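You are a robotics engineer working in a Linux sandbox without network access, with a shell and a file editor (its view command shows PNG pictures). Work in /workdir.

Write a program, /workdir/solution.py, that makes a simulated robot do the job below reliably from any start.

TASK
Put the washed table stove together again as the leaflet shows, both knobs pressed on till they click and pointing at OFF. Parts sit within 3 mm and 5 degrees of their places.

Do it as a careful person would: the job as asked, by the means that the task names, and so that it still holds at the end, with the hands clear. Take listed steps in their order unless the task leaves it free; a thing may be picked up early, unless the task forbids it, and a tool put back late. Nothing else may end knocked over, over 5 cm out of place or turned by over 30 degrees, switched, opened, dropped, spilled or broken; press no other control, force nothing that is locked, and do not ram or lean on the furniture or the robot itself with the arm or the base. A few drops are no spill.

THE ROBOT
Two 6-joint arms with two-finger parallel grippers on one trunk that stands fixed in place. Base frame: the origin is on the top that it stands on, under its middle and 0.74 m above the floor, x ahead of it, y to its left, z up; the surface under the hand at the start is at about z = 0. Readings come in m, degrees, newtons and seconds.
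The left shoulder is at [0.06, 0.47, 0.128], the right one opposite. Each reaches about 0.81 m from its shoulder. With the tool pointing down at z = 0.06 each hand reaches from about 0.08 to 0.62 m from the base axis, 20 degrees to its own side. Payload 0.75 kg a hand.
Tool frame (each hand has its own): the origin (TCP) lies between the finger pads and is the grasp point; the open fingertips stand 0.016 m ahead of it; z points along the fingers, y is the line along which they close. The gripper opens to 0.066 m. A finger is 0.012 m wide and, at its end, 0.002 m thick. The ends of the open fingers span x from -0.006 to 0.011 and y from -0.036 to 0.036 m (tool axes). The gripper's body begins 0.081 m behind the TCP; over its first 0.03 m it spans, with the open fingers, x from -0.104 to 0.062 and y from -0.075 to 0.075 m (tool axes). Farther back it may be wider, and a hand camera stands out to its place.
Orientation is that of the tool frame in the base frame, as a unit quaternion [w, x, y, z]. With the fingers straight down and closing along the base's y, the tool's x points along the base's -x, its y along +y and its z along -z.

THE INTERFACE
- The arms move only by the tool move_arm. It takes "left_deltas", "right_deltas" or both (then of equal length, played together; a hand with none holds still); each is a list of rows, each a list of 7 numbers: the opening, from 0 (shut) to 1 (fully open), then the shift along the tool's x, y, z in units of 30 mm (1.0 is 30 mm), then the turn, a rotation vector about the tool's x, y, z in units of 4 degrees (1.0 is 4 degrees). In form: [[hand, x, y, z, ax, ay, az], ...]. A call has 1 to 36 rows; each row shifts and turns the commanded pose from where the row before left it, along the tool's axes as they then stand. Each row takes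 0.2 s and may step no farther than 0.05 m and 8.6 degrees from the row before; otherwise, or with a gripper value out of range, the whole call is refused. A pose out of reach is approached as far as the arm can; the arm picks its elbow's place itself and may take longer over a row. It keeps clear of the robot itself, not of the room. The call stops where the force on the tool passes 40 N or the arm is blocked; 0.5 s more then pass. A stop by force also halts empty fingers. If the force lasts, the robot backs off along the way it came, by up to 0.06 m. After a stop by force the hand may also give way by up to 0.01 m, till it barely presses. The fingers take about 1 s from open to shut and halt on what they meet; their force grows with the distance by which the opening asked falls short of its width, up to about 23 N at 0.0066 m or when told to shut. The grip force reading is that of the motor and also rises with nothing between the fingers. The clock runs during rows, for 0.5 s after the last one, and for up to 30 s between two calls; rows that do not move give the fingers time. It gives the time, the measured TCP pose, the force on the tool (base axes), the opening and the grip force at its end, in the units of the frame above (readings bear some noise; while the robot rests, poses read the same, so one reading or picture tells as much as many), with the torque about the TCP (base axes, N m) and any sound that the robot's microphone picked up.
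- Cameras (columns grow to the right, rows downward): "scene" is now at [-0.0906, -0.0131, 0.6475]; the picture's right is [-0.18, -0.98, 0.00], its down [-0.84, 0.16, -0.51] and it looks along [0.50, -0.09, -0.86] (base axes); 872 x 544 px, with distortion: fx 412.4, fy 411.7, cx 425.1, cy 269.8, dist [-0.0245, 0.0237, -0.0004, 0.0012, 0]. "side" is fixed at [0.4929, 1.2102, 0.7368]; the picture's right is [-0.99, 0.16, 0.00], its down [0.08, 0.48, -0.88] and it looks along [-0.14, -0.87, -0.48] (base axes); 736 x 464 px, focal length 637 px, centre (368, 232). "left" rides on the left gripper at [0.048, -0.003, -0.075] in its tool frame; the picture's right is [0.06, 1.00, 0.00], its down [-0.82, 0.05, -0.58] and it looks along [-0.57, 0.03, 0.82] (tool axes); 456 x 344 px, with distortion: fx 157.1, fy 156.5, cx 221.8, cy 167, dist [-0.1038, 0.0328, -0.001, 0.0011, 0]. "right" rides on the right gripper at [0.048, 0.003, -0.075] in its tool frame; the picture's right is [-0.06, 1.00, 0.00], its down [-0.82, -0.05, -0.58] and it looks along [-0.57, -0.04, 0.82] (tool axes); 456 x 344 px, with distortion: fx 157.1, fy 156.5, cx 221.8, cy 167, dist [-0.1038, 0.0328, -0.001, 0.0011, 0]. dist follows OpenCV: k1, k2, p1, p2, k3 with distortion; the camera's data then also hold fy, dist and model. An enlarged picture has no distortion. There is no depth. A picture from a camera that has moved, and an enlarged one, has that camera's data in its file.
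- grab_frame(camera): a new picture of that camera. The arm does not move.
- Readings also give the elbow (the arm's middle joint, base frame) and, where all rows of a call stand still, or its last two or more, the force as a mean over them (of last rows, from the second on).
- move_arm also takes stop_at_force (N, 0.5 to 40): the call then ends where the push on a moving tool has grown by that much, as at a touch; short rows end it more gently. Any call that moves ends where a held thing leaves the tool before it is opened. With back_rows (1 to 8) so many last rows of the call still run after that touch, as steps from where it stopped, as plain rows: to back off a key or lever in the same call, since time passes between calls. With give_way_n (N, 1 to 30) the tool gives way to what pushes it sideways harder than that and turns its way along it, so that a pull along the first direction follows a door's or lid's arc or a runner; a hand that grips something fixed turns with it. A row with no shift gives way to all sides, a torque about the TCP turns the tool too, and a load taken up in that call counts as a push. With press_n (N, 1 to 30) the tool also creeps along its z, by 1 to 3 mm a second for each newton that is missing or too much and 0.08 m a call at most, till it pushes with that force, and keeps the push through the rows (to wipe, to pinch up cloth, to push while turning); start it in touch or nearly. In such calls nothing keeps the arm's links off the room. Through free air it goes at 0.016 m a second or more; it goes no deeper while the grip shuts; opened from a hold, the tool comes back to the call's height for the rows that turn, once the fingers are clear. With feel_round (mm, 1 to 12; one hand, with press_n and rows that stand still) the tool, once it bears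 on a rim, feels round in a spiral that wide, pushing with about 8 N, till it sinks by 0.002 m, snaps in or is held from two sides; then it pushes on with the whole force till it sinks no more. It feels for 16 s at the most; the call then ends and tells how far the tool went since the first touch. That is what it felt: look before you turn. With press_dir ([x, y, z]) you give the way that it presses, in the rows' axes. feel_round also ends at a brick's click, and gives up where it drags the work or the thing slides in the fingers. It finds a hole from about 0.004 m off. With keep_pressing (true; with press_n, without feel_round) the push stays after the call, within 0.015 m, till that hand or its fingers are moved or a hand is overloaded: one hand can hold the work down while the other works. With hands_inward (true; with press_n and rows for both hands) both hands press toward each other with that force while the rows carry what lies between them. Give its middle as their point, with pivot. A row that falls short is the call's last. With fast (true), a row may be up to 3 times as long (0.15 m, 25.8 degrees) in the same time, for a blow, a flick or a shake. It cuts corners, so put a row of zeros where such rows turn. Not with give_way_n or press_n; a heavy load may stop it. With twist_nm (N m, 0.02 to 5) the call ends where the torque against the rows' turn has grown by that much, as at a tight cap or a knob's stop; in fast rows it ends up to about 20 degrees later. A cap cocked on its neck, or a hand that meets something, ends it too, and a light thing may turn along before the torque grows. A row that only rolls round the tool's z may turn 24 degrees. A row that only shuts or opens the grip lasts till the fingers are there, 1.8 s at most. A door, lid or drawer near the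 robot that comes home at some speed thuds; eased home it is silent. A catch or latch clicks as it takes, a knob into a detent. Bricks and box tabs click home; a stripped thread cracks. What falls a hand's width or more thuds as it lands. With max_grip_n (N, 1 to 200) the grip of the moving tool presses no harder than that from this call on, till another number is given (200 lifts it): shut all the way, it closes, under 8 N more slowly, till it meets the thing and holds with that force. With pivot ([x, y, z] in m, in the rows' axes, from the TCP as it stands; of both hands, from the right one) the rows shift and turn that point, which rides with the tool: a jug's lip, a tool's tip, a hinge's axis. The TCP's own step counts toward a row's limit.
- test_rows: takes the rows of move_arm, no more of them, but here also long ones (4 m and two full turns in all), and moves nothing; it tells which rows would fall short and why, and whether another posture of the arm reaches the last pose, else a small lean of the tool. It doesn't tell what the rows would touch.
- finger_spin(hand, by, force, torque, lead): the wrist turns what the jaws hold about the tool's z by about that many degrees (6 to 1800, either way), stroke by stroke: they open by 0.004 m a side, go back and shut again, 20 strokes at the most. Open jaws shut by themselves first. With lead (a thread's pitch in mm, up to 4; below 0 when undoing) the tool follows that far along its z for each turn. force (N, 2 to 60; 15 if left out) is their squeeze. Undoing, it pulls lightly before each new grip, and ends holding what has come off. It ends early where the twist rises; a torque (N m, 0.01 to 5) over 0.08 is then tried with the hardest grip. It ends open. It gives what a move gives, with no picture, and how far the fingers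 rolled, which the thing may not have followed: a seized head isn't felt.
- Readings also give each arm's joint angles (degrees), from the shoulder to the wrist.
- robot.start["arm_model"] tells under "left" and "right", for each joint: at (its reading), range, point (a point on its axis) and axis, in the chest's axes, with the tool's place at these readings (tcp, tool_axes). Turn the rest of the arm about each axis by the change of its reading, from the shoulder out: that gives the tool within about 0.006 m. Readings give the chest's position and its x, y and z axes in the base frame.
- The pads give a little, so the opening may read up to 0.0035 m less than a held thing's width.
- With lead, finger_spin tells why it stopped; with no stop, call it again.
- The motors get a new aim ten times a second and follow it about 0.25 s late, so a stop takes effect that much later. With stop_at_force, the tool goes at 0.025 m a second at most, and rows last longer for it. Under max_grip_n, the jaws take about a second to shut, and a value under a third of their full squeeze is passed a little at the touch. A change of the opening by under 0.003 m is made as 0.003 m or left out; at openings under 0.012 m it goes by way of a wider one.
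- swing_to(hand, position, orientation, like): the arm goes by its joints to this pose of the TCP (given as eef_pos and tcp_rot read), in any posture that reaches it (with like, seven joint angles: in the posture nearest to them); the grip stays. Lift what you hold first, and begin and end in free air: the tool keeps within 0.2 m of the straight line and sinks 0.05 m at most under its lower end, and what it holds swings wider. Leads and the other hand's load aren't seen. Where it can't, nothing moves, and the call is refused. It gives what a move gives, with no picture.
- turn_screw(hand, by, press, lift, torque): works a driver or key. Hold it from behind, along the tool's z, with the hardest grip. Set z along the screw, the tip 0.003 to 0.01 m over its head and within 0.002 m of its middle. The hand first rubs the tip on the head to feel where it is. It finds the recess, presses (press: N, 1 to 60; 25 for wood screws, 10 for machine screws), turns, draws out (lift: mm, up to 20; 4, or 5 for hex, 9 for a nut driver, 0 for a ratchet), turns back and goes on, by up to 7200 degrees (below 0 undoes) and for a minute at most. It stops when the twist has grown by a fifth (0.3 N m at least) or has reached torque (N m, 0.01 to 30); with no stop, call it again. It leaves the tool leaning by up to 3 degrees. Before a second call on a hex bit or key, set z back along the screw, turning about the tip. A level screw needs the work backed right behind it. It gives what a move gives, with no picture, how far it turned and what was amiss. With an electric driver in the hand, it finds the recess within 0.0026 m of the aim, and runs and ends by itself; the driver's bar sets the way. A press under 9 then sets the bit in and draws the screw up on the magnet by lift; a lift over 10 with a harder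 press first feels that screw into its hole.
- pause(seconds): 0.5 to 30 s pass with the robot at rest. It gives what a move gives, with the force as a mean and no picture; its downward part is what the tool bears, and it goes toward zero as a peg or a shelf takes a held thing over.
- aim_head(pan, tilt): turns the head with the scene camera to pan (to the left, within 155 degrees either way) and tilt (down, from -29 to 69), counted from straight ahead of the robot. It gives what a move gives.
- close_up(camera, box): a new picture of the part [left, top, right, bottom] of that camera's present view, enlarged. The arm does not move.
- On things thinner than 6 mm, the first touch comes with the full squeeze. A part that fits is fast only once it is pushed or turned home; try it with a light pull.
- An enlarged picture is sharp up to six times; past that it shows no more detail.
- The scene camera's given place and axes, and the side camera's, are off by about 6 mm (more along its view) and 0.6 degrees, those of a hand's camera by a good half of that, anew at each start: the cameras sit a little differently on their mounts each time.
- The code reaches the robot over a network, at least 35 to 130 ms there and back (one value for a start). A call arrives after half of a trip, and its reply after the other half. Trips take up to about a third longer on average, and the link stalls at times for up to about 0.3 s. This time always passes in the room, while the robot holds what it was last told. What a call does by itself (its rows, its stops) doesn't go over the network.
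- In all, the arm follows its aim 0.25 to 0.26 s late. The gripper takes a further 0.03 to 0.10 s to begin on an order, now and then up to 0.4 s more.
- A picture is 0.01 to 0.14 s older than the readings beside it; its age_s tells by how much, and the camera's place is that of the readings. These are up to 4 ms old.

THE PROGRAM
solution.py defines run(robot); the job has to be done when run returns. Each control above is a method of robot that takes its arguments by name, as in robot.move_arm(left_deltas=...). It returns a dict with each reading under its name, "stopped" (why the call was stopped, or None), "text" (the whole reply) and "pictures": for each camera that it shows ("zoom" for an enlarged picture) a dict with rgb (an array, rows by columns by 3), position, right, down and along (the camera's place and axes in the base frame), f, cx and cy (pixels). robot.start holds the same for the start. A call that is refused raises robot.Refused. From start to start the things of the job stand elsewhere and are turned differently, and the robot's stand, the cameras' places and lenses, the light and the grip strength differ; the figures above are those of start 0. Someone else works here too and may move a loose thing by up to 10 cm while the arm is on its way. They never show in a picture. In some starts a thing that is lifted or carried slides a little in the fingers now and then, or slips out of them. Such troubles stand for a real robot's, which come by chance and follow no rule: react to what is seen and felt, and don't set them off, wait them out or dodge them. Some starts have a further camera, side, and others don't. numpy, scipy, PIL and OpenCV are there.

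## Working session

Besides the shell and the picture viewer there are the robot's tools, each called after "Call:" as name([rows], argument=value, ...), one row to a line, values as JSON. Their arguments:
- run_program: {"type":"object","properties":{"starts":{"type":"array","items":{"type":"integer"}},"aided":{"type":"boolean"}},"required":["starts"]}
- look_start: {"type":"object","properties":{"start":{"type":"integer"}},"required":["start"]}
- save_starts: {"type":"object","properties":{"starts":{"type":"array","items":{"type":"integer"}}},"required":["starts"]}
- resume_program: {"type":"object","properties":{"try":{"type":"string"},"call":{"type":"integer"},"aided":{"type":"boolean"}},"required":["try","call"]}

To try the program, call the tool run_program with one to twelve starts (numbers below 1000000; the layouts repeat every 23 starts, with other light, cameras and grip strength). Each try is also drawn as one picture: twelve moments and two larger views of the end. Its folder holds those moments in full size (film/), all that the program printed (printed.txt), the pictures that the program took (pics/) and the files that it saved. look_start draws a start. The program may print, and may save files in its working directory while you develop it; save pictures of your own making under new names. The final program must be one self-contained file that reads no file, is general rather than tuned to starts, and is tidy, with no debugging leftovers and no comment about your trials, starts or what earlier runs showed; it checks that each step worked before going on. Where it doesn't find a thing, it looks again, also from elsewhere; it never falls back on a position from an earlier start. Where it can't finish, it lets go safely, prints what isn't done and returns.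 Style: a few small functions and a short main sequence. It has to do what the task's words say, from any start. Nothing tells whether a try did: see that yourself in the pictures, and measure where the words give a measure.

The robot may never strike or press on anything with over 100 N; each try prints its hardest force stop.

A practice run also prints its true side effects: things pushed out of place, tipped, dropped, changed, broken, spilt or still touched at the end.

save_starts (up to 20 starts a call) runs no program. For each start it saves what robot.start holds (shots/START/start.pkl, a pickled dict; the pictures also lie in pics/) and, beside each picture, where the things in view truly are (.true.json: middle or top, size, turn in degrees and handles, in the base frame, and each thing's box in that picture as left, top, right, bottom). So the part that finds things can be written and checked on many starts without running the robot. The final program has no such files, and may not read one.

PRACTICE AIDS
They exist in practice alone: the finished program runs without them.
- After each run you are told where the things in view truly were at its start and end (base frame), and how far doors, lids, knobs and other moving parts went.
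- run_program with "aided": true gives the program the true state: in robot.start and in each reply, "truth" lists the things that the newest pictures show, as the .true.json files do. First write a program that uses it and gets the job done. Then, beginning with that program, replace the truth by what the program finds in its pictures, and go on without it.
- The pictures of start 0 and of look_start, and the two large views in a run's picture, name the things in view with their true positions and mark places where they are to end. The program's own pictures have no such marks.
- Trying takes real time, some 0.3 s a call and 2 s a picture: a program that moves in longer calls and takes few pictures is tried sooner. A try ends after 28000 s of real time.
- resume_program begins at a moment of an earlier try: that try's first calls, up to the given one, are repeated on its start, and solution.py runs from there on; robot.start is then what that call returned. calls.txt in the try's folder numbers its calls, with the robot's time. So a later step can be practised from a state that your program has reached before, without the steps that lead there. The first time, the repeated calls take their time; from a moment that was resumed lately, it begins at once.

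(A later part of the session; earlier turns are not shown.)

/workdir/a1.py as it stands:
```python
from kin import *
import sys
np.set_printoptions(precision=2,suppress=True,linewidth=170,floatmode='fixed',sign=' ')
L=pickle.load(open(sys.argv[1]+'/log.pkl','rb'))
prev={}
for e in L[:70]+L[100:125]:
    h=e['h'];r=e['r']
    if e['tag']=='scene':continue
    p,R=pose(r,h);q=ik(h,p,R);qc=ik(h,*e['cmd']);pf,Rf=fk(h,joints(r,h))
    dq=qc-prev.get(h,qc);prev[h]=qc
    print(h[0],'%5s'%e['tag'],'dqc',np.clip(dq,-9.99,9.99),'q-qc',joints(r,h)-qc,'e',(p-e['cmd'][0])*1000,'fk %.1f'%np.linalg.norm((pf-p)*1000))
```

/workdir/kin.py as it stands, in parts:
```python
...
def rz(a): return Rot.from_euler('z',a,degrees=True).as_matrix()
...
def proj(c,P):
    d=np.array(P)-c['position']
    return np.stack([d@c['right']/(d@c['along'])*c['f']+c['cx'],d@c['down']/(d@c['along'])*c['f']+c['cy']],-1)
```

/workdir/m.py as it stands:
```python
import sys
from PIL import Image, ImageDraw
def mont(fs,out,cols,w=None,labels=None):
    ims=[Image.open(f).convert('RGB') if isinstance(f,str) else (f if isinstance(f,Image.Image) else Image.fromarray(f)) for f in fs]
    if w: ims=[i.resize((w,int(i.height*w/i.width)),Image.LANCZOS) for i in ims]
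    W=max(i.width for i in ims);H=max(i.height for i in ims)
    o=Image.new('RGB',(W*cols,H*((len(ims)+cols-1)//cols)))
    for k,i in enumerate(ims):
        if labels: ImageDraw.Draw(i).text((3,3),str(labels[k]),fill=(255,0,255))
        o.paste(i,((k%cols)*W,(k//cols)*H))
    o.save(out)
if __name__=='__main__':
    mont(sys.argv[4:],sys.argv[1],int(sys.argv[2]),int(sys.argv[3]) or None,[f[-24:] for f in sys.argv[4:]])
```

```bash
cd /workdir; sed -i "s/if e\['tag'\]=='scene':continue/if e['tag'] in('scene','pic'):continue/" a1.py; python3 a1.py runs/004_start1; python3 -c "
import pickle
L=pickle.load(open('runs/004_start1/log.pkl','rb'))
print(L[8]['r'].keys(), L[8]['r']['pictures']['left'].keys())"
```

```text
l swing dqc [ 0.00  0.00  0.00  0.00  0.00  0.00] q-qc [ 0.34  1.08 -0.19 -0.10  0.40  0.14] e [ 2.10 -1.10 -3.80] fk 0.3
r swing dqc [ 0.00  0.00  0.00  0.00  0.00  0.00] q-qc [ 0.14  0.78 -0.09 -0.10 -0.10  0.14] e [ 2.80  0.30 -2.90] fk 0.2
l    go dqc [ 9.99  9.99 -9.99  0.00 -7.49  9.99] q-qc [ 0.06  0.65  0.45  0.10  0.09 -0.25] e [-1.17  0.72 -8.12] fk 0.4
l small dqc [ 1.81  0.15 -0.10  0.00 -0.05  1.81] q-qc [ 0.05  0.90 -0.05  0.00  0.25 -0.16] e [-1.32  0.36 -7.45] fk 1.1
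l small dqc [-1.68 -0.75  0.93 -0.00 -0.18 -1.68] q-qc [ 0.13  1.55 -0.28  0.00  0.43  0.22] e [ -0.76  -0.35 -12.71] fk 0.6
l small dqc [-0.74  4.00 -6.50  0.00  2.50 -0.74] q-qc [ 0.08  0.45  0.73  0.00 -0.07  0.17] e [-2.16  0.98 -7.93] fk 0.7
l small dqc [-0.51 -2.30  3.09 -0.00 -0.79 -0.51] q-qc [ 0.19  2.54 -0.56  0.00  0.52  0.18] e [ -0.99  -1.42 -20.73] fk 0.8
l small dqc [ 1.85  0.68 -0.72  0.00  0.04  1.85] q-qc [ 0.03  1.77  0.16  0.00  0.37 -0.28] e [ -0.70   0.96 -17.06] fk 0.5
l small dqc [-0.41 -0.19  1.16  0.00 -0.97 -0.41] q-qc [ 0.14  1.96 -0.79  0.00  0.74  0.13] e [ -0.82  -1.34 -13.40] fk 0.5
l pause dqc [ 0.00  0.00  0.00  0.00  0.00  0.00] q-qc [ 0.14  1.96 -0.79  0.00  0.64  0.13] e [ -0.72  -1.14 -13.60] fk 0.7
l    go dqc [ 5.14 -8.43  9.99 -0.00 -9.99 -9.99] q-qc [-0.19  2.18 -0.04  0.00  0.35  0.16] e [  0.32   2.89 -18.31] fk 0.7
l    go dqc [ 1.56 -9.99  0.69  0.00  1.47 -9.99] q-qc [ 0.15  1.74  0.98 -0.20 -0.51  0.19] e [  0.17  -0.65 -19.73] fk 0.6
l    go dqc [-6.04  9.99 -9.99 -0.00  9.99  9.99] q-qc [ 0.29  0.25  0.88 -0.30 -0.23 -0.17] e [-2.13  1.12 -7.23] fk 0.7
l    go dqc [ 9.52 -2.93  9.99  0.00 -9.99 -9.99] q-qc [-0.13  1.98 -0.38 -0.00  0.70  0.44] e [  0.16   1.63 -14.52] fk 0.5
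l small dqc [-0.10 -0.89  1.40  0.00 -0.51 -0.10] q-qc [-0.03  2.07 -0.38 -0.00  0.71  0.44] e [ -0.59   1.27 -15.09] fk 0.4
l small dqc [ 0.26  1.51 -2.85 -0.00  1.34  0.26] q-qc [-0.19  0.56  0.47 -0.00  0.17  0.18] e [ 0.29  3.40 -6.87] fk 0.5
l small dqc [ 0.26 -1.92  2.06 -0.00 -0.14  0.26] q-qc [-0.15  1.98  0.01 -0.00  0.31  0.12] e [  1.03   2.20 -16.34] fk 0.8
l small dqc [ 0.98  3.00 -3.96  0.00  0.96  0.98] q-qc [-0.03  0.38  0.67 -0.00  0.15  0.04] e [-0.82  3.56 -6.60] fk 0.4
l small dqc [-2.54  0.56  0.89  0.00 -1.44 -2.54] q-qc [ 0.12  0.23  0.18 -0.10  0.29  0.58] e [-1.78  1.73 -2.17] fk 0.9
l small dqc [ 1.02 -1.12  1.11  0.00  0.01  1.02] q-qc [-0.00  1.44  0.07 -0.10  0.29  0.16] e [ -0.59   1.53 -11.79] fk 0.8
l pause dqc [ 0.00  0.00  0.00  0.00  0.00  0.00] q-qc [-0.00  1.34  0.07 -0.10  0.29  0.16] e [ -0.69   1.63 -11.79] fk 0.5
l    go dqc [-4.58 -9.54  9.66 -0.00 -9.99  9.99] q-qc [ 0.18  1.89 -0.09 -0.20  0.73  0.09] e [ -1.59   0.73 -16.47] fk 0.5
l    go dqc [-9.99  9.99 -9.99 -0.00  9.99  9.99] q-qc [ 0.11  0.30  1.09 -0.20 -0.39 -0.40] e [-1.39  1.87 -8.02] fk 0.6
l    go dqc [ 4.20 -4.50  1.18  0.00  3.32 -9.99] q-qc [-0.10  2.00  0.31 -0.10 -0.11  0.40] e [  1.64   0.14 -19.25] fk 0.4
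l    go dqc [ 9.99 -9.99  9.99 -0.00 -9.99  9.99] q-qc [ 0.13  1.77  0.09  0.10  0.38 -0.30] e [ -0.35  -1.84 -16.49] fk 0.7
l small dqc [-0.14  0.88 -1.09  0.05  0.21 -0.14] q-qc [ 0.17  0.90  0.78 -0.05  0.17 -0.06] e [ -1.76   0.40 -12.69] fk 0.5
l small dqc [ 0.51 -1.13  2.60 -0.17 -1.47  0.52] q-qc [-0.24  2.03 -0.32  0.03  0.54 -0.28] e [  2.56  -1.37 -16.63] fk 0.6
l small dqc [-0.06  0.24 -1.17  0.02  0.92 -0.06] q-qc [-0.08  1.69  0.75  0.01 -0.09 -0.12] e [  1.54  -0.31 -20.12] fk 0.9
l small dqc [-0.27  0.48 -1.76  0.09  1.29 -0.28] q-qc [ 0.19  1.21  0.91 -0.09 -0.07  0.16] e [ -1.04  -0.38 -16.15] fk 0.5
l small dqc [ 0.19 -0.55  2.19 -0.06 -1.64  0.19] q-qc [ 0.00  1.76 -0.18 -0.02  0.47 -0.03] e [  1.06  -1.36 -14.76] fk 0.8
l small dqc [ 0.38  1.32 -3.13 -0.13  1.81  0.38] q-qc [-0.08  0.44  1.05  0.01 -0.24 -0.12] e [  0.08   1.78 -10.18] fk 0.6
l pause dqc [ 0.00  0.00  0.00  0.00  0.00  0.00] q-qc [-0.08  0.44  0.75  0.01 -0.04 -0.12] e [ 0.18  1.08 -8.38] fk 0.3
l    go dqc [-2.50  5.58  8.32  0.21  5.45 -9.99] q-qc [-0.08  0.36 -0.27 -0.10  0.11  0.56] e [ 0.93  0.03 -1.73] fk 0.5
l    go dqc [-9.99 -3.97  0.14 -0.00  3.83 -9.99] q-qc [-0.01  1.53  1.30 -0.10 -0.43  0.19] e [ -1.39   2.67 -19.05] fk 0.7
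l    go dqc [ 9.15  9.99 -9.99  0.00  5.12  9.99] q-qc [ 0.04  0.27  0.88 -0.00  0.05 -0.09] e [-1.56  2.56 -7.32] fk 0.4
l    go dqc [-6.45 -9.99  9.99 -0.00 -9.99  9.99] q-qc [ 0.09  1.97 -0.19 -0.30  0.52 -0.28] e [ -0.95   1.42 -14.11] fk 0.6
l small dqc [ 0.33 -0.14 -0.26  0.00  0.40  0.33] q-qc [-0.24  1.71  0.37 -0.10 -0.08 -0.22] e [  0.60   2.93 -15.24] fk 0.3
l small dqc [-0.03 -0.76  1.45  0.00 -0.69 -0.03] q-qc [-0.21  1.67  0.02 -0.10  0.41 -0.09] e [  0.29   2.93 -13.00] fk 0.4
l small dqc [ 0.55  1.66 -2.16  0.00  0.49  0.55] q-qc [-0.06  0.10  0.88 -0.10 -0.08 -0.04] e [-1.88  3.78 -5.28] fk 0.4
l small dqc [-0.78 -2.07  2.83  0.00 -0.76 -0.78] q-qc [ 0.11  1.87 -0.16 -0.10  0.48  0.24] e [ -1.37   1.02 -13.43] fk 0.5
l small dqc [-0.53  1.59 -2.57  0.00  0.98 -0.53] q-qc [ 0.04  0.18  0.81 -0.10  0.01  0.06] e [-2.26  3.45 -5.02] fk 0.7
l small dqc [ 0.60 -1.62  1.01  0.00  0.61  0.60] q-qc [-0.26  1.81 -0.21 -0.10 -0.00 -0.24] e [  2.36   1.18 -12.93] fk 0.5
l pause dqc [ 0.00  0.00  0.00  0.00  0.00  0.00] q-qc [-0.26  1.71 -0.11 -0.10  0.30 -0.24] e [  1.66   1.78 -12.53] fk 0.3
l    go dqc [ 4.87  9.99 -9.99  0.00  9.99  9.99] q-qc [-0.03  0.08  1.19 -0.10 -0.27 -0.20] e [-0.86  3.20 -6.83] fk 0.4
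l    go dqc [-4.91 -9.99  9.99  0.00 -9.99 -9.99] q-qc [ 0.18  2.04 -0.40 -0.40  0.65  0.46] e [ -0.07   0.21 -14.13] fk 0.5
l    go dqc [ 5.38  9.99 -9.99 -0.00  9.99  9.99] q-qc [-0.11  0.60  0.47 -0.30  0.13 -0.30] e [ 0.61  3.05 -7.95] fk 0.4
r    go dqc [ 9.99  9.99 -9.99 -0.00 -9.99  9.99] q-qc [ 0.04  0.44  0.73  0.10 -0.07 -0.40] e [-2.47 -2.28 -7.36] fk 0.4
r small dqc [ 1.12 -1.06  1.72  0.00 -0.66  1.12] q-qc [ 0.02  1.70 -0.49  0.10  0.69 -0.22] e [ -0.79  -0.34 -11.20] fk 0.7
r small dqc [ 0.24  2.44 -2.66  0.00  0.22  0.24] q-qc [-0.12  0.57  0.57  0.10  0.46 -0.27] e [-1.62 -4.36 -7.82] fk 0.4
r small dqc [-1.23 -3.26  2.95 -0.00  0.30 -1.23] q-qc [ 0.01  2.32 -0.68  0.10  0.36  0.07] e [  0.22   0.93 -15.81] fk 0.6
r small dqc [ 0.52  1.86 -2.54  0.00  0.68  0.52] q-qc [-0.21  0.56  0.56  0.10  0.18 -0.35] e [-0.83 -3.42 -7.39] fk 0.5
r small dqc [-1.21 -0.87  2.59  0.00 -1.72 -1.21] q-qc [ 0.10  1.44 -0.63  0.10  0.70  0.16] e [-1.57  0.46 -9.00] fk 0.7
r small dqc [-0.67  0.91 -1.29  0.00  0.38 -0.67] q-qc [ 0.17  0.62  0.56  0.10  0.32  0.13] e [-3.33 -2.23 -7.50] fk 0.7
r pause dqc [ 0.00  0.00  0.00  0.00  0.00  0.00] q-qc [ 0.07  0.62  0.46  0.10  0.32  0.13] e [-2.93 -1.93 -7.30] fk 0.5
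r    go dqc [ 1.74 -5.55  0.67  0.00  4.88 -9.99] q-qc [-0.07  1.97 -0.01 -0.00  0.14  0.06] e [  0.29   0.17 -15.77] fk 0.5
r    go dqc [ 1.10  4.89 -9.72 -0.00  3.06  9.99] q-qc [-0.07  0.48  0.52  0.10  0.17 -0.48] e [-0.83 -2.37 -6.82] fk 0.5
r    go dqc [ 4.85  9.33 -9.99  0.00  8.52 -9.99] q-qc [-0.12  0.46  0.59  0.10 -0.05  0.33] e [-0.26 -1.78 -7.40] fk 0.6
r    go dqc [-0.39 -4.82  9.99 -0.00 -5.25 -9.99] q-qc [ 0.17  2.18 -0.29 -0.10  0.51  0.27] e [ -1.62   0.90 -17.64] fk 0.7
r small dqc [-0.07  0.19 -0.17 -0.00 -0.02 -0.07] q-qc [ 0.14  1.99 -0.12 -0.10  0.43  0.24] e [ -1.39  -0.09 -17.21] fk 0.6
r small dqc [-0.77  1.08 -0.20  0.00 -0.88 -0.77] q-qc [ 0.11  0.91  0.08 -0.10  0.61  0.30] e [-2.16 -1.60 -8.43] fk 0.7
r small dqc [ 1.13  1.36 -4.80  0.00  3.44  1.13] q-qc [-0.12  0.65  0.18 -0.10  0.37 -0.22] e [-0.01 -2.11 -7.17] fk 0.7
r small dqc [-0.72 -2.11  6.16  0.00 -4.05 -0.72] q-qc [ 0.10  2.46 -0.88 -0.10  0.92  0.20] e [ -0.32   0.42 -17.18] fk 0.4
r small dqc [ 1.01 -3.02  3.33 -0.00 -0.30  1.01] q-qc [-0.01  2.18 -0.41 -0.10  0.52 -0.21] e [  0.63  -0.17 -17.21] fk 0.6
r small dqc [-0.55  3.49 -5.68 -0.00  2.19 -0.55] q-qc [ 0.15  0.39  1.08 -0.10 -0.27  0.24] e [-2.37 -1.75 -8.54] fk 0.7
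dict_keys(['stopped', 'taken', 'truth', 'pictures']) dict_keys(['position', 'right', 'down', 'along', 'f', 'cx', 'cy', 'fy', 'dist', 'model', 'age_s', 'rgb'])
```

```bash
cd /workdir; cat > a2.py <<'E'
from kin import *
import cv2
from m import mont
L=pickle.load(open('runs/004_start1/log.pkl','rb'))
S=[e['r']['pictures']['zoom'] for e in L if e['tag']=='scene']
def ortho(c,cen,half,z,res):
    n=int(half*2/res);g=(np.arange(n)-n/2+.5)*res
    X,Y=np.meshgrid(g,g);P=np.stack([cen[0]-Y,cen[1]-X,X*0+z],-1)
    u=proj(c,P).astype(np.float32)
    return cv2.remap(c['rgb'],u[...,0],u[...,1],cv2.INTER_CUBIC)
mont([s['rgb'] for s in S[1:]],'v/a.png',2)
P=[e['r']['pictures'][e['h']]['rgb'] for e in L if e['tag']=='pic']
mont(P[:56:3][:16],'v/b.png',4)
E
python3 a2.py
```

```text
(no output)
```

View /workdir/v/a.png

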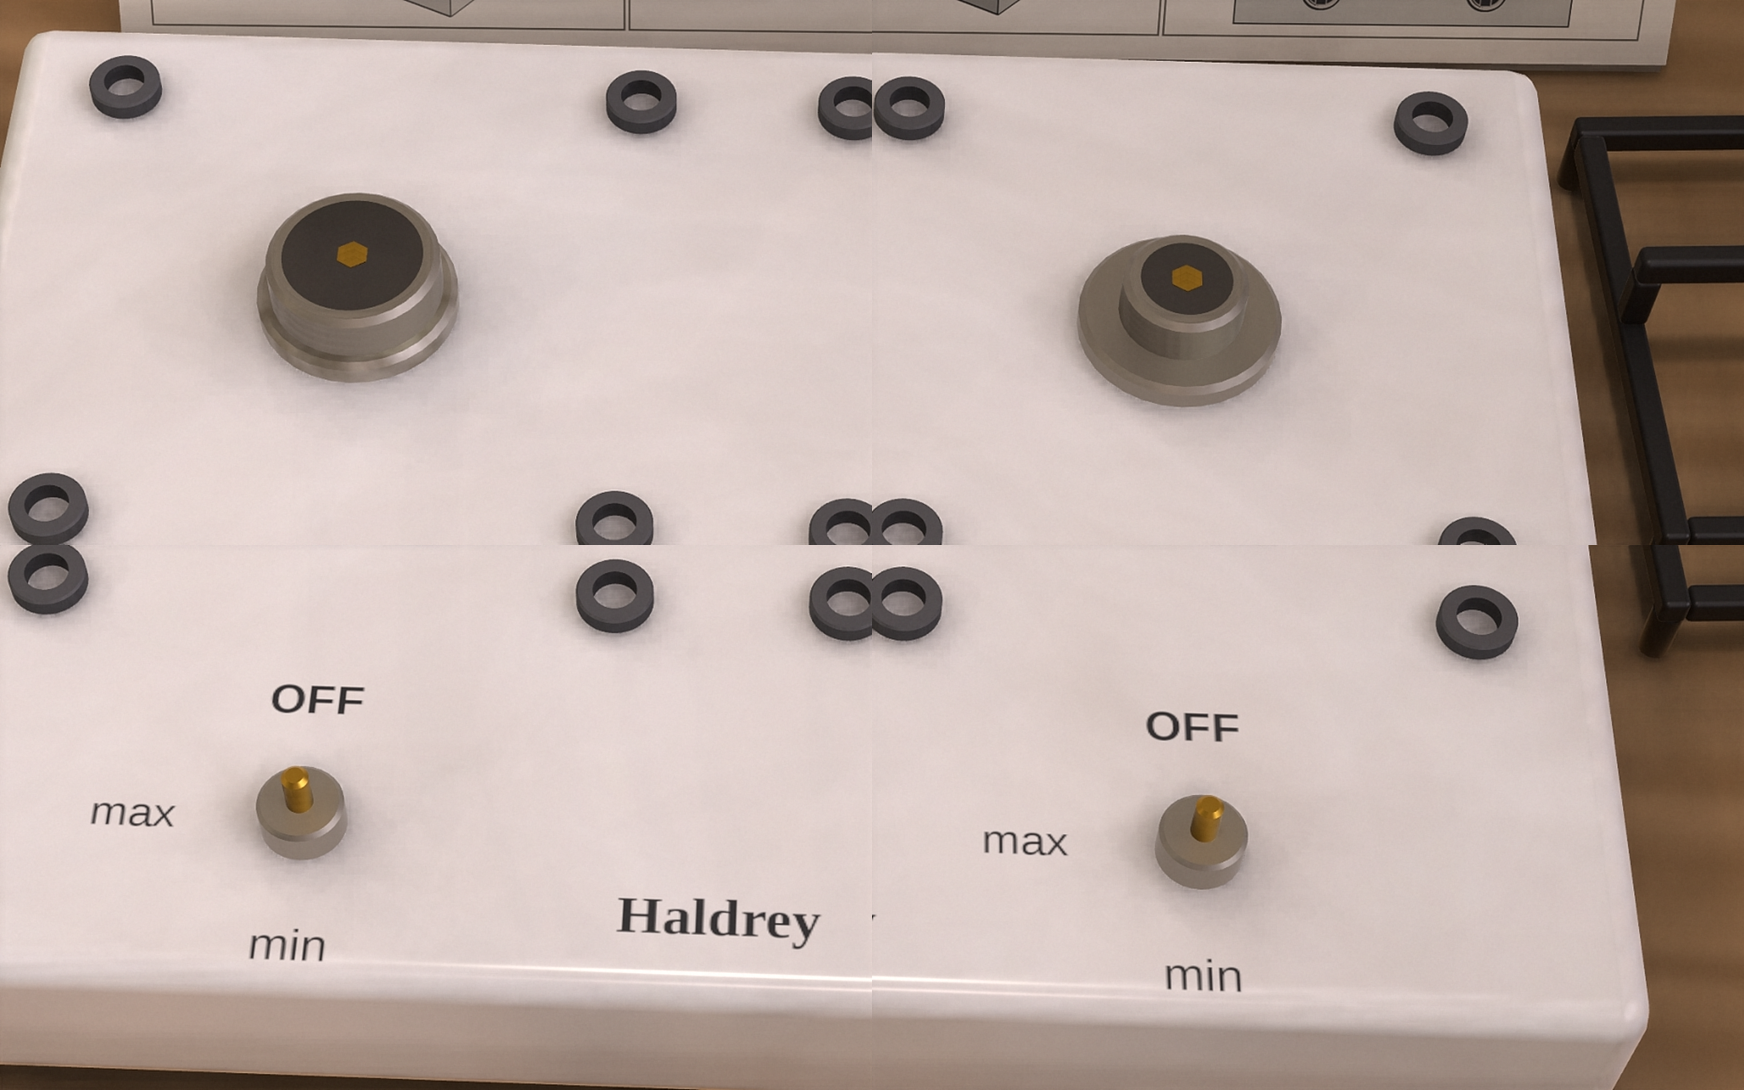

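View /workdir/v/b.png

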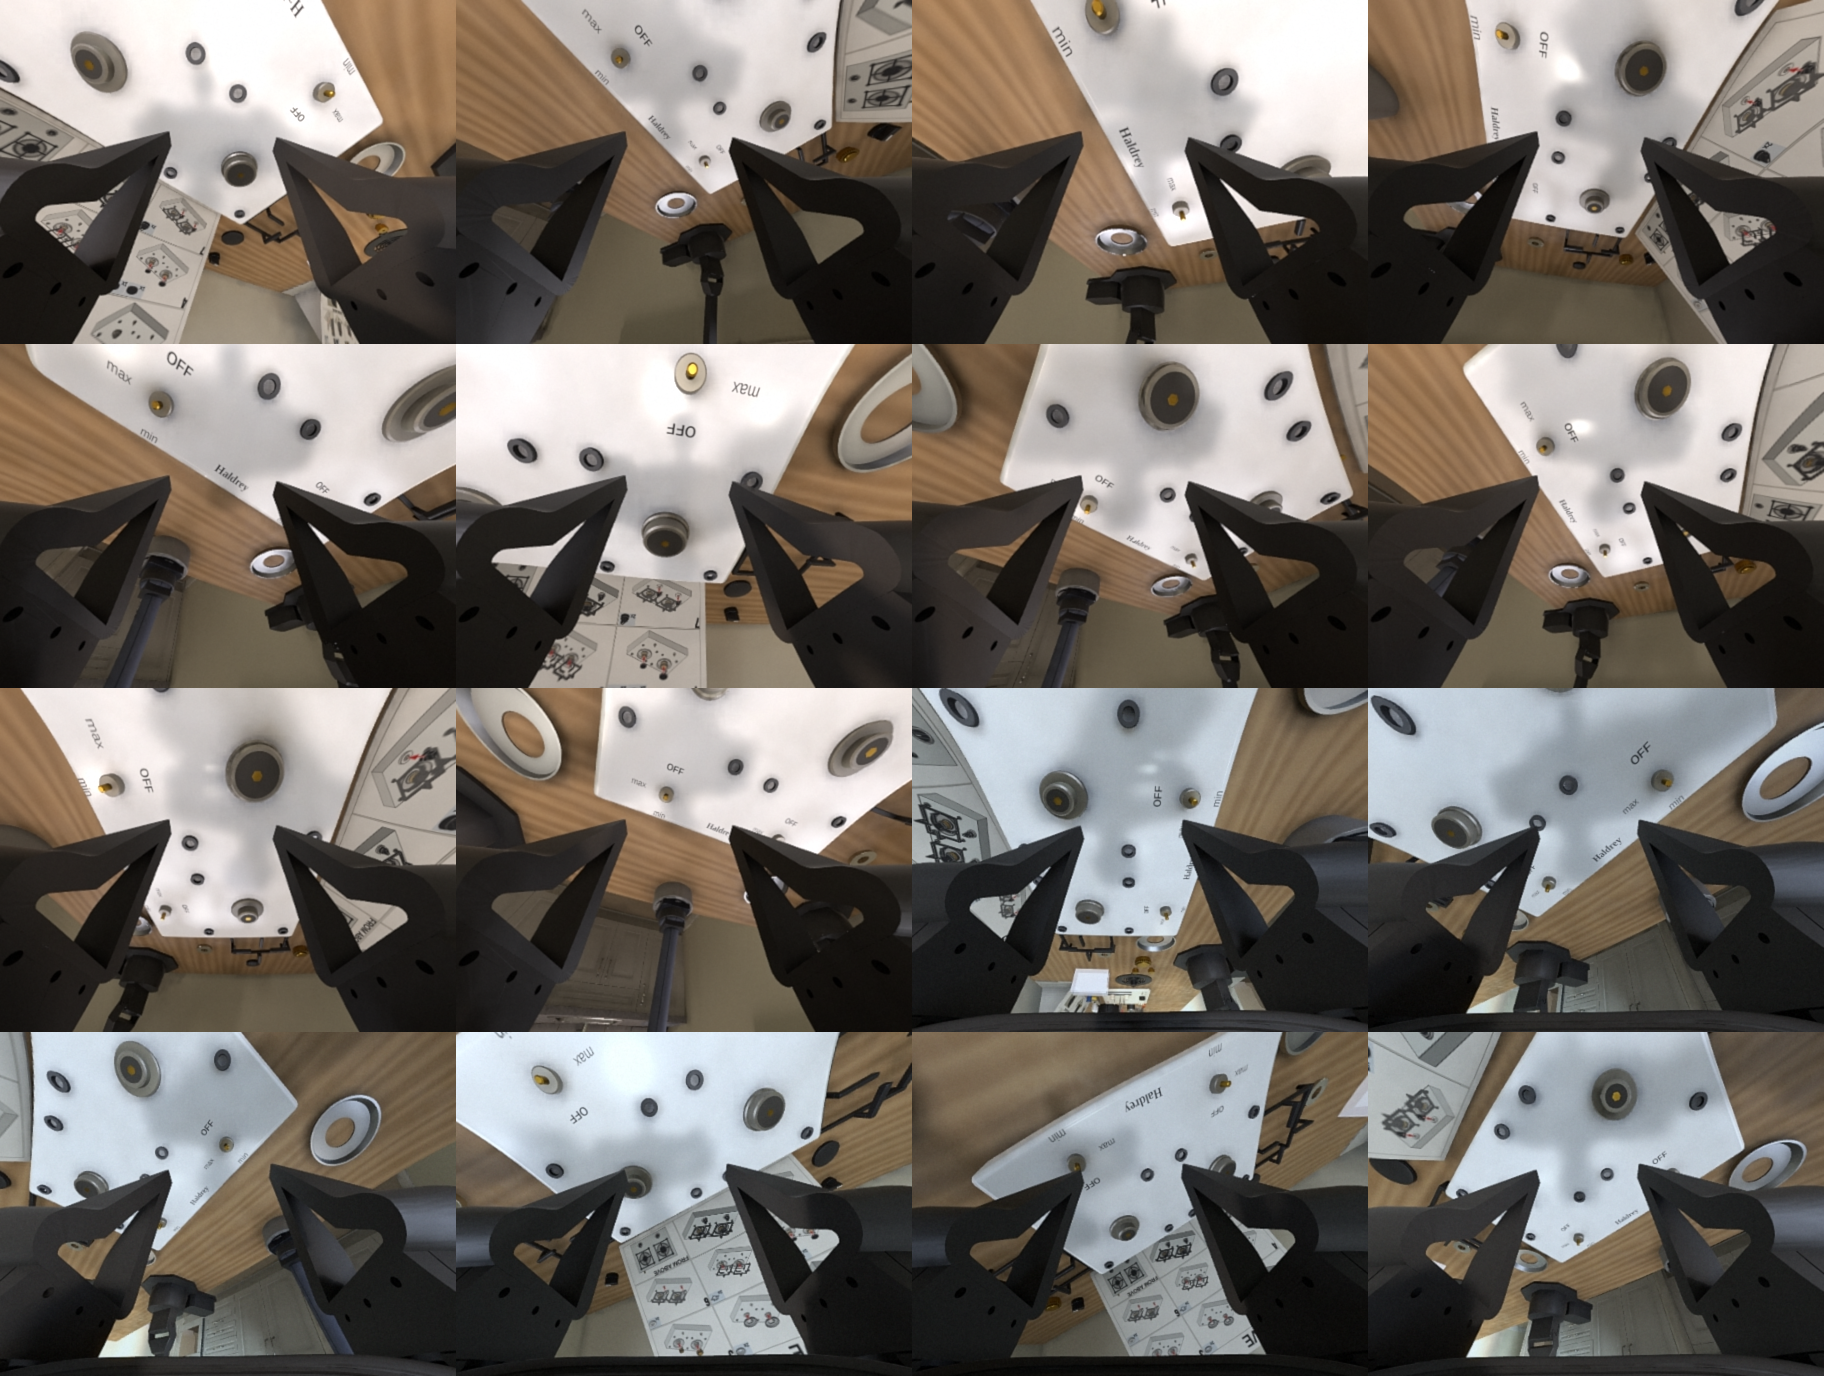

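```bash
cd /workdir; cat > a3.py <<'E'
from kin import *
import cv2
from scipy.optimize import least_squares
np.set_printoptions(precision=4,suppress=True,linewidth=170)
L=pickle.load(open('runs/004_start1/log.pkl','rb'))
S=[e['r']['pictures']['zoom'] for e in L if e['tag']=='scene']
def back(c,u,z):
    d=c['along']+c['right']*(u[0]-c['cx'])/c['f']+c['down']*(u[1]-c['cy'])/c['f']
    return c['position']+d*(z-c['position'][2])/d[2]
for z in (.055,.06,.065):
  print(z)
  for k,us in ((1,[(125,80),(641,96),(49,503),(615,518),(352,254),(281,254),(423,254)]),(2,[(36,102),(559,117),(315,278)]),(3,[(48,29),(615,45),(301,257),(294,230),(9,29),(88,29),(25,29),(70,29)]),(4,[(31,54),(605,73),(329,285),(338,259)])):
    print([tuple(np.round(back(S[k],u,z)[:2]*1000,1).tolist()) for u in us])
E
python3 a3.py
```

```text
0.055
[(465.8, 165.2), (464.7, 29.5), (329.6, 165.8), (329.7, 30.4), (408.8, 100.3), (408.2, 118.2), (409.4, 82.4)]
[(464.4, -25.7), (463.7, -161.9), (407.5, -95.8)]
[(328.7, 165.9), (328.6, 30.5), (267.4, 99.3), (274.5, 101.7), (328.4, 175.2), (329.0, 156.4), (328.5, 171.4), (328.9, 160.7)]
[(327.8, -24.8), (326.8, -160.4), (266.3, -92.4), (273.3, -94.8)]
0.06
[(461.2, 163.8), (460.0, 29.3), (326.1, 164.4), (326.2, 30.2), (404.6, 99.5), (404.0, 117.2), (405.2, 81.7)]
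[(459.8, -25.5), (459.0, -160.5), (403.3, -95.0)]
[(325.2, 164.5), (325.0, 30.3), (264.4, 98.5), (271.5, 100.8), (324.9, 173.7), (325.5, 155.1), (325.0, 170.0), (325.4, 159.3)]
[(324.3, -24.6), (323.3, -159.1), (263.4, -91.6), (270.3, -94.0)]
0.065
[(456.5, 162.5), (455.4, 29.0), (322.6, 163.0), (322.7, 30.0), (400.4, 98.7), (399.9, 116.3), (401.0, 81.1)]
[(455.1, -25.3), (454.4, -159.1), (399.2, -94.2)]
[(321.7, 163.2), (321.5, 30.0), (261.4, 97.7), (268.4, 100.0), (321.4, 172.3), (322.0, 153.8), (321.5, 168.5), (321.9, 158.0)]
[(320.8, -24.4), (319.8, -157.7), (260.4, -90.8), (267.2, -93.1)]
```

```bash
cd /workdir; cat > vis0.py <<'E'
from kin import *
import cv2
from scipy.ndimage import map_coordinates
from scipy.optimize import least_squares
np.set_printoptions(precision=2,suppress=True,linewidth=170,floatmode='fixed',sign=' ')
def T(R=np.eye(3),p=(0,0,0)):
    M=np.eye(4);M[:3,:3]=R;M[:3,3]=p;return M
def ap(M,P): return P@M[:3,:3].T+M[:3,3]
inv=np.linalg.inv
def ex(x): return T(Rot.from_rotvec(x[3:]).as_matrix(),x[:3])
def lg(M): return np.r_[M[:3,3],Rot.from_matrix(M[:3,:3]).as_rotvec()]
class Cam:
    def __init__(s,c):
        s.rgb=c['rgb'];U,_,V=np.linalg.svd(np.array([c['right'],c['down'],c['along']]).T)
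        s.T=T(U@V,c['position']);s.f=np.array([c['f'],c.get('fy',c['f'])]);s.c=np.array([c['cx'],c['cy']]);s.d=c.get('dist',[0]*5)
        s.g=cv2.GaussianBlur(s.rgb.astype(np.float32),(0,0),.6)
    def px(s,P):
        z=np.maximum(P[...,2],1e-3);x=P[...,0]/z;y=P[...,1]/z;r=x*x+y*y;k1,k2,p1,p2,k3=s.d
        k=1+r*(k1+r*(k2+r*k3))
        return np.stack([x*k+2*p1*x*y+p2*(r+2*x*x),y*k+p1*(r+2*y*y)+2*p2*x*y],-1)*s.f+s.c
    def at(s,u):
        u=u.astype(np.float32)
        return cv2.remap(s.g,u[...,0],u[...,1],cv2.INTER_LINEAR,borderMode=cv2.BORDER_REPLICATE)
def circ(x,y,z,r,n,eye,half=0):
    a=(np.arange(n)+.5)*2*np.pi/n;N=np.c_[np.cos(a),np.sin(a),0*a]
    P=N*r+[x,y,z];Tn=np.c_[-N[:,1],N[:,0],0*a]
    k=((eye-P)*N).sum(1)*half>=0
    return P,Tn,k
def search(cam,M,P,Tn,pol,w):
    u=cam.px(ap(M,P));t=cam.px(ap(M,P+Tn*1e-4))-u;t/=np.linalg.norm(t,axis=1,keepdims=True)+1e-12
    n=np.c_[t[:,1],-t[:,0]]
    s=np.arange(-w-.5,w+.6,.5)
    I=cam.at(u[:,None]+s[None,:,None]*n[:,None])
    G=(I[:,2:]-I[:,:-2]).mean(2);G=np.where(pol[:,None]==0,abs(G),G*pol[:,None]);s=s[1:-1]
    i=np.clip((G*np.exp(-.5*(s/w)**2)).argmax(1),1,len(s)-2);j=np.arange(len(i));a,b,c=G[j,i-1],G[j,i],G[j,i+1]
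    d=s[i]+.5*np.clip(.5*(a-c)/np.minimum(a-2*b+c,-1e-6),-1,1)
    H,W=cam.rgb.shape[:2]
    ok=(b>=a)&(b>=c)&(b>4)&(u[:,0]>2)&(u[:,0]<W-3)&(u[:,1]>2)&(u[:,1]<H-3)&(ap(M,P)[:,2]>.02)
    return u+d[:,None]*n,n,ok,b
def draw(cam,pts,k=2,cols=None):
    im=cv2.resize(cam.rgb,None,fx=k,fy=k,interpolation=cv2.INTER_CUBIC)
    for U,col in zip(pts,cols or [(0,255,0),(255,0,0),(0,128,255),(255,0,255)]):
        for u in U:
            if np.isfinite(u).all() and abs(u).max()<5000: cv2.circle(im,(int(((u[0]+.5)*k-.5)*16),int(((u[1]+.5)*k-.5)*16)),12,col,-1,cv2.LINE_AA,4)
    return im
E
cat > a4.py <<'E'
from vis0 import *
from m import mont
import sys
G0=dict(a=.094,b=.067,yb=.043,zs=.005,ro=.0095,ri=.0053,zb=.02,rl=.0175,rs=.011,ys=-.095,zc=.009,rc=.010,rf=.0245,zf=.003)
Z0=.055
def model(g,eye,keep=None):
    out=[]
    for sx in(-1,1):
        for i in(-1,1):
            for j in(-1,1):
                x,y=sx*g['a']+i*g['b'],g['yb']+j*g['b']
                out+=[(*circ(x,y,Z0+g['zs'],g['ro'],24,eye,-1),-1),(*circ(x,y,Z0,g['ro'],24,eye,1),-1),(*circ(x,y,Z0+g['zs'],g['ri'],12,eye,1),1)]
        out+=[(*circ(sx*g['a'],g['yb'],Z0+g['zb'],g['rl'] if sx<0 else g['rs'],32,eye),-1),(*circ(sx*g['a'],g['yb'],Z0,g['rf'],40,eye,1),-1)]
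        out+=[(*circ(sx*g['a'],g['ys'],Z0,g['rc'],24,eye,1),-1),(*circ(sx*g['a'],g['ys'],Z0+g['zc'],g['rc'],24,eye,-1),-1)]
    return [np.concatenate(x) for x in zip(*[(P,Tn,k,np.full(len(P),-p)) for P,Tn,k,p in out])]
def fmask(cam,u):
    if cam.f[0]>200: return np.ones(len(u),bool)
    if not hasattr(cam,'m'):
        m=(cam.g.mean(2)<60).astype(np.uint8);m=cv2.morphologyEx(m,cv2.MORPH_OPEN,np.ones((3,3)))
        n,l=cv2.connectedComponents(m);cam.m=cv2.dilate(np.isin(l,[x for x in (l[300,20],l[300,430]) if x]).astype(np.uint8),np.ones((7,7)))
    v=np.clip(u.astype(int),0,[455,343]);return cam.m[v[:,1],v[:,0]]==0
def fit(cam,M,g,ws):
    for w in ws:
        P,Tn,k,pol=model(g,inv(M)[:3,3])
        v,n,ok,b=search(cam,M,P,-Tn,pol,w);ok&=k&fmask(cam,v)
        f=lambda x:((cam.px(ap(ex(x)@M,P[ok]))-v[ok])*n[ok]).sum(1)
        s=least_squares(lambda x:np.r_[f(x),x*10],np.zeros(6),loss='cauchy',f_scale=w/4,x_scale=.001);M=ex(s.x)@M
    return M,v,n,ok,np.median(abs(s.fun))
def coarse(cam,M,g):
    C=np.array([[sx*g['a']+i*g['b'],g['yb']+j*g['b'],Z0+.003] for sx in(-1,1) for i in(-1,1) for j in(-1,1)]+[[sx*g['a'],g['yb'],Z0+.02] for sx in(-1,1)]+[[sx*g['a'],g['ys'],Z0+.009] for sx in(-1,1)])
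    P,Tn,k,pol=model(g,inv(M)[:3,3]);P,Tn,pol=P[k],Tn[k],pol[k]
    I=cv2.GaussianBlur(cam.g.mean(2),(0,0),1.5 if cam.f[0]<200 else 4);gx=cv2.Sobel(I,-1,1,0);gy=cv2.Sobel(I,-1,0,1)
    rng=np.random.default_rng(0);best=np.zeros(6);sg=np.array([.004]*3+[.03]*3);H,W=I.shape
    u=cam.px(ap(M,P));t=cam.px(ap(M,P-Tn*1e-4))-u;t/=np.linalg.norm(t,axis=1,keepdims=True);n=np.c_[t[:,1],-t[:,0]]*pol[:,None]
    def sc(x):
        u=cam.px(ap(ex(x)@M,P));ok=(u>0).all(1)&(u[:,0]<W-1)&(u[:,1]<H-1)&fmask(cam,u);v=u[ok].round().astype(int)
        return np.clip(gx[v[:,1],v[:,0]]*n[ok,0]+gy[v[:,1],v[:,0]]*n[ok,1],-80,80).sum()
    X=rng.normal(size=(1200,6))*sg;X[0]=0
    for it in range(6):
        s=np.array([sc(x) for x in X]);E=X[np.argsort(-s)[:10]];sg=sg*.55
        X=np.r_[E,np.repeat(E,25,0)+rng.normal(size=(250,6))*sg]
    return ex(E[0])@M
if __name__=='__main__':
    V=[]
    for run in sys.argv[1:]:
        L=pickle.load(open(run+'/log.pkl','rb'));S=T(rz(-90),[.349,.01,0])
        for e in L:
            if 'left_eef_pos' in e['r']: last=e
            if e['tag'] in('scene','pic'):
                cam=Cam(list(e['r']['pictures'].values())[0]);M=inv(cam.T)@S
                M=coarse(cam,M,G0);M,v,n,ok,r=fit(cam,M,G0,[3,2,2,1.5] if e['tag']=='pic' else [8,6,4,4])
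                V.append(dict(run=run,cam=cam,M=M,tag=e['tag'],h=e['h'],last=last,n=ok.sum(),r=r))
    pickle.dump(V,open('V.pkl','wb'))
    print([(int(v['n']),round(float(v['r']),2)) for v in V])
E
time python3 a4.py runs/004_start1 runs/004_start24
```

```text
[(326, 0.93), (133, 0.9), (100, 0.72), (64, 0.58), (55, 0.4), (147, 0.2), (141, 0.18), (119, 0.27), (105, 0.18), (139, 0.35), (51, 0.09), (56, 0.16), (147, 0.32), (121, 0.2), (149, 0.2), (171, 0.32), (168, 0.36), (77, 0.15), (115, 0.31), (142, 0.18), (115, 0.34), (113, 0.3), (152, 0.3), (116, 0.35), (122, 0.13), (130, 0.26), (131, 0.2), (172, 0.26), (145, 0.41), (129, 0.19), (120, 0.35), (135, 0.28), (120, 0.26), (125, 0.33), (117, 0.24), (180, 0.24), (151, 0.33), (157, 0.29), (95, 0.21), (97, 0.2), (184, 0.35), (170, 0.2), (80, 0.25), (171, 0.37), (152, 0.36), (140, 0.36), (143, 0.19), (154, 0.35), (177, 0.35), (172, 0.33), (159, 0.3), (148, 0.33), (158, 0.27), (119, 0.21), (114, 0.2), (163, 0.3), (121, 0.18), (146, 0.39), (191, 0.37), (186, 0.36), (192, 0.36), (325, 0.95), (131, 0.88), (128, 0.79), (23, 0.06), (29, 0.08), (138, 0.23), (164, 0.24), (134, 0.27), (122, 0.27), (172, 0.36), (53, 0.18), (47, 0.09), (148, 0.31), (134, 0.2), (183, 0.19), (190, 0.33), (179, 0.42), (79, 0.16), (139, 0.35), (159, 0.23), (124, 0.33), (116, 0.37), (161, 0.38), (135, 0.29), (161, 0.38), (133, 0.3), (125, 0.27), (166, 0.37), (163, 0.29), (145, 0.2), (140, 0.36), (135, 0.29), (134, 0.24), (158, 0.35), (141, 0.29), (199, 0.23), (173, 0.34), (167, 0.32), (86, 0.27), (117, 0.28), (215, 0.31), (200, 0.21), (85, 0.26), (182, 0.37), (174, 0.33), (114, 0.25), (178, 0.22), (163, 0.39), (173, 0.33), (166, 0.28), (187, 0.38), (151, 0.4), (164, 0.22), (129, 0.19), (111, 0.21), (161, 0.31), (142, 0.29), (163, 0.35), (217, 0.35), (197, 0.32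), (174, 0.21)]
real	0m29.052s
user	0m28.258s
sys	0m0.968s
```

```bash
cd /workdir; cat > a5.py <<'E'
from a4 import *
V=pickle.load(open('V.pkl','rb'));V=[v for v in V if v['n']>90]
g=dict(G0);keys=[k for k in g if k not in('a','yb','zf')]
for it in range(5):
    A=np.zeros((len(keys),)*2);B=np.zeros(len(keys));rs=[]
    for v in V:
        cam=v['cam'];M,u,n,ok,r=fit(cam,v['M'],g,[2,1.5] if v['tag']=='pic' else [5,4]);v['M']=M;rs.append(r);v['u']=u[ok]
        eye=inv(M)[:3,3]
        def f(x,g): return ((cam.px(ap(ex(x)@M,model(g,eye)[0][ok]))-u[ok])*n[ok]).sum(1)
        r0=f(np.zeros(6),g);w=1/np.sqrt(1+(r0/(.4 if v['tag']=='pic' else 1))**2)
        Jp=np.array([(f(e*1e-6,g)-r0)/1e-6*w for e in np.eye(6)]).T
        Jg=np.array([(f(np.zeros(6),{**g,k:g[k]+1e-6})-r0)/1e-6*w for k in keys]).T
        Jg-=Jp@np.linalg.lstsq(Jp,Jg,rcond=None)[0]
        A+=Jg.T@Jg;B+=Jg.T@(r0*w)
    d=-np.linalg.solve(A,B)
    for k,x in zip(keys,d): g[k]+=x
    print(np.median(rs),{k:round(float(x)*1000,2) for k,x in g.items()})
pickle.dump((V,g),open('V2.pkl','wb'))
mont([draw(v['cam'],[v['u']]) for v in V if v['tag']=='pic'][:60:15],'v/a.png',2)
for v in V:
    if v['tag']=='scene': print(lg(inv(T(rz(-90),[.349,.01,0]))@v['cam'].T@v['M'])*[1000,1000,1000,57,57,57])
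E
python3 a5.py
```

```text
0.28266951591404377 {'a': 94.0, 'b': 66.8, 'yb': 43.0, 'zs': 4.46, 'ro': 9.1, 'ri': 5.04, 'zb': 19.11, 'rl': 17.45, 'rs': 11.03, 'ys': -94.47, 'zc': 8.22, 'rc': 10.04, 'rf': 24.71, 'zf': 3.0}
0.17842415950720936 {'a': 94.0, 'b': 66.73, 'yb': 43.0, 'zs': 4.09, 'ro': 9.02, 'ri': 4.9, 'zb': 18.51, 'rl': 17.34, 'rs': 11.05, 'ys': -94.25, 'zc': 7.66, 'rc': 10.05, 'rf': 24.85, 'zf': 3.0}
0.12245021726237729 {'a': 94.0, 'b': 66.72, 'yb': 43.0, 'zs': 3.99, 'ro': 9.01, 'ri': 4.86, 'zb': 18.2, 'rl': 17.23, 'rs': 11.06, 'ys': -94.14, 'zc': 7.28, 'rc': 10.02, 'rf': 24.89, 'zf': 3.0}
0.10988774550643142 {'a': 94.0, 'b': 66.71, 'yb': 43.0, 'zs': 3.97, 'ro': 9.01, 'ri': 4.84, 'zb': 18.05, 'rl': 17.17, 'rs': 11.06, 'ys': -94.08, 'zc': 6.98, 'rc': 9.99, 'rf': 24.91, 'zf': 3.0}
0.10713982560257372 {'a': 94.0, 'b': 66.71, 'yb': 43.0, 'zs': 3.95, 'ro': 9.02, 'ri': 4.83, 'zb': 17.98, 'rl': 17.15, 'rs': 11.06, 'ys': -93.97, 'zc': 6.85, 'rc': 9.95, 'rf': 24.92, 'zf': 3.0}
[ 7.30 -4.01  6.44  0.26 -0.10 -0.44]
[ 7.48 -4.02  6.39  0.20 -0.13 -0.44]
[ 7.52 -3.95  6.24  0.23 -0.14 -0.46]
[-6.35 -3.74  8.00 -0.09  0.08  0.58]
[-6.26 -3.62  7.59 -0.08  0.05  0.57]
[-6.29 -3.87  7.94 -0.06  0.09  0.59]
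```

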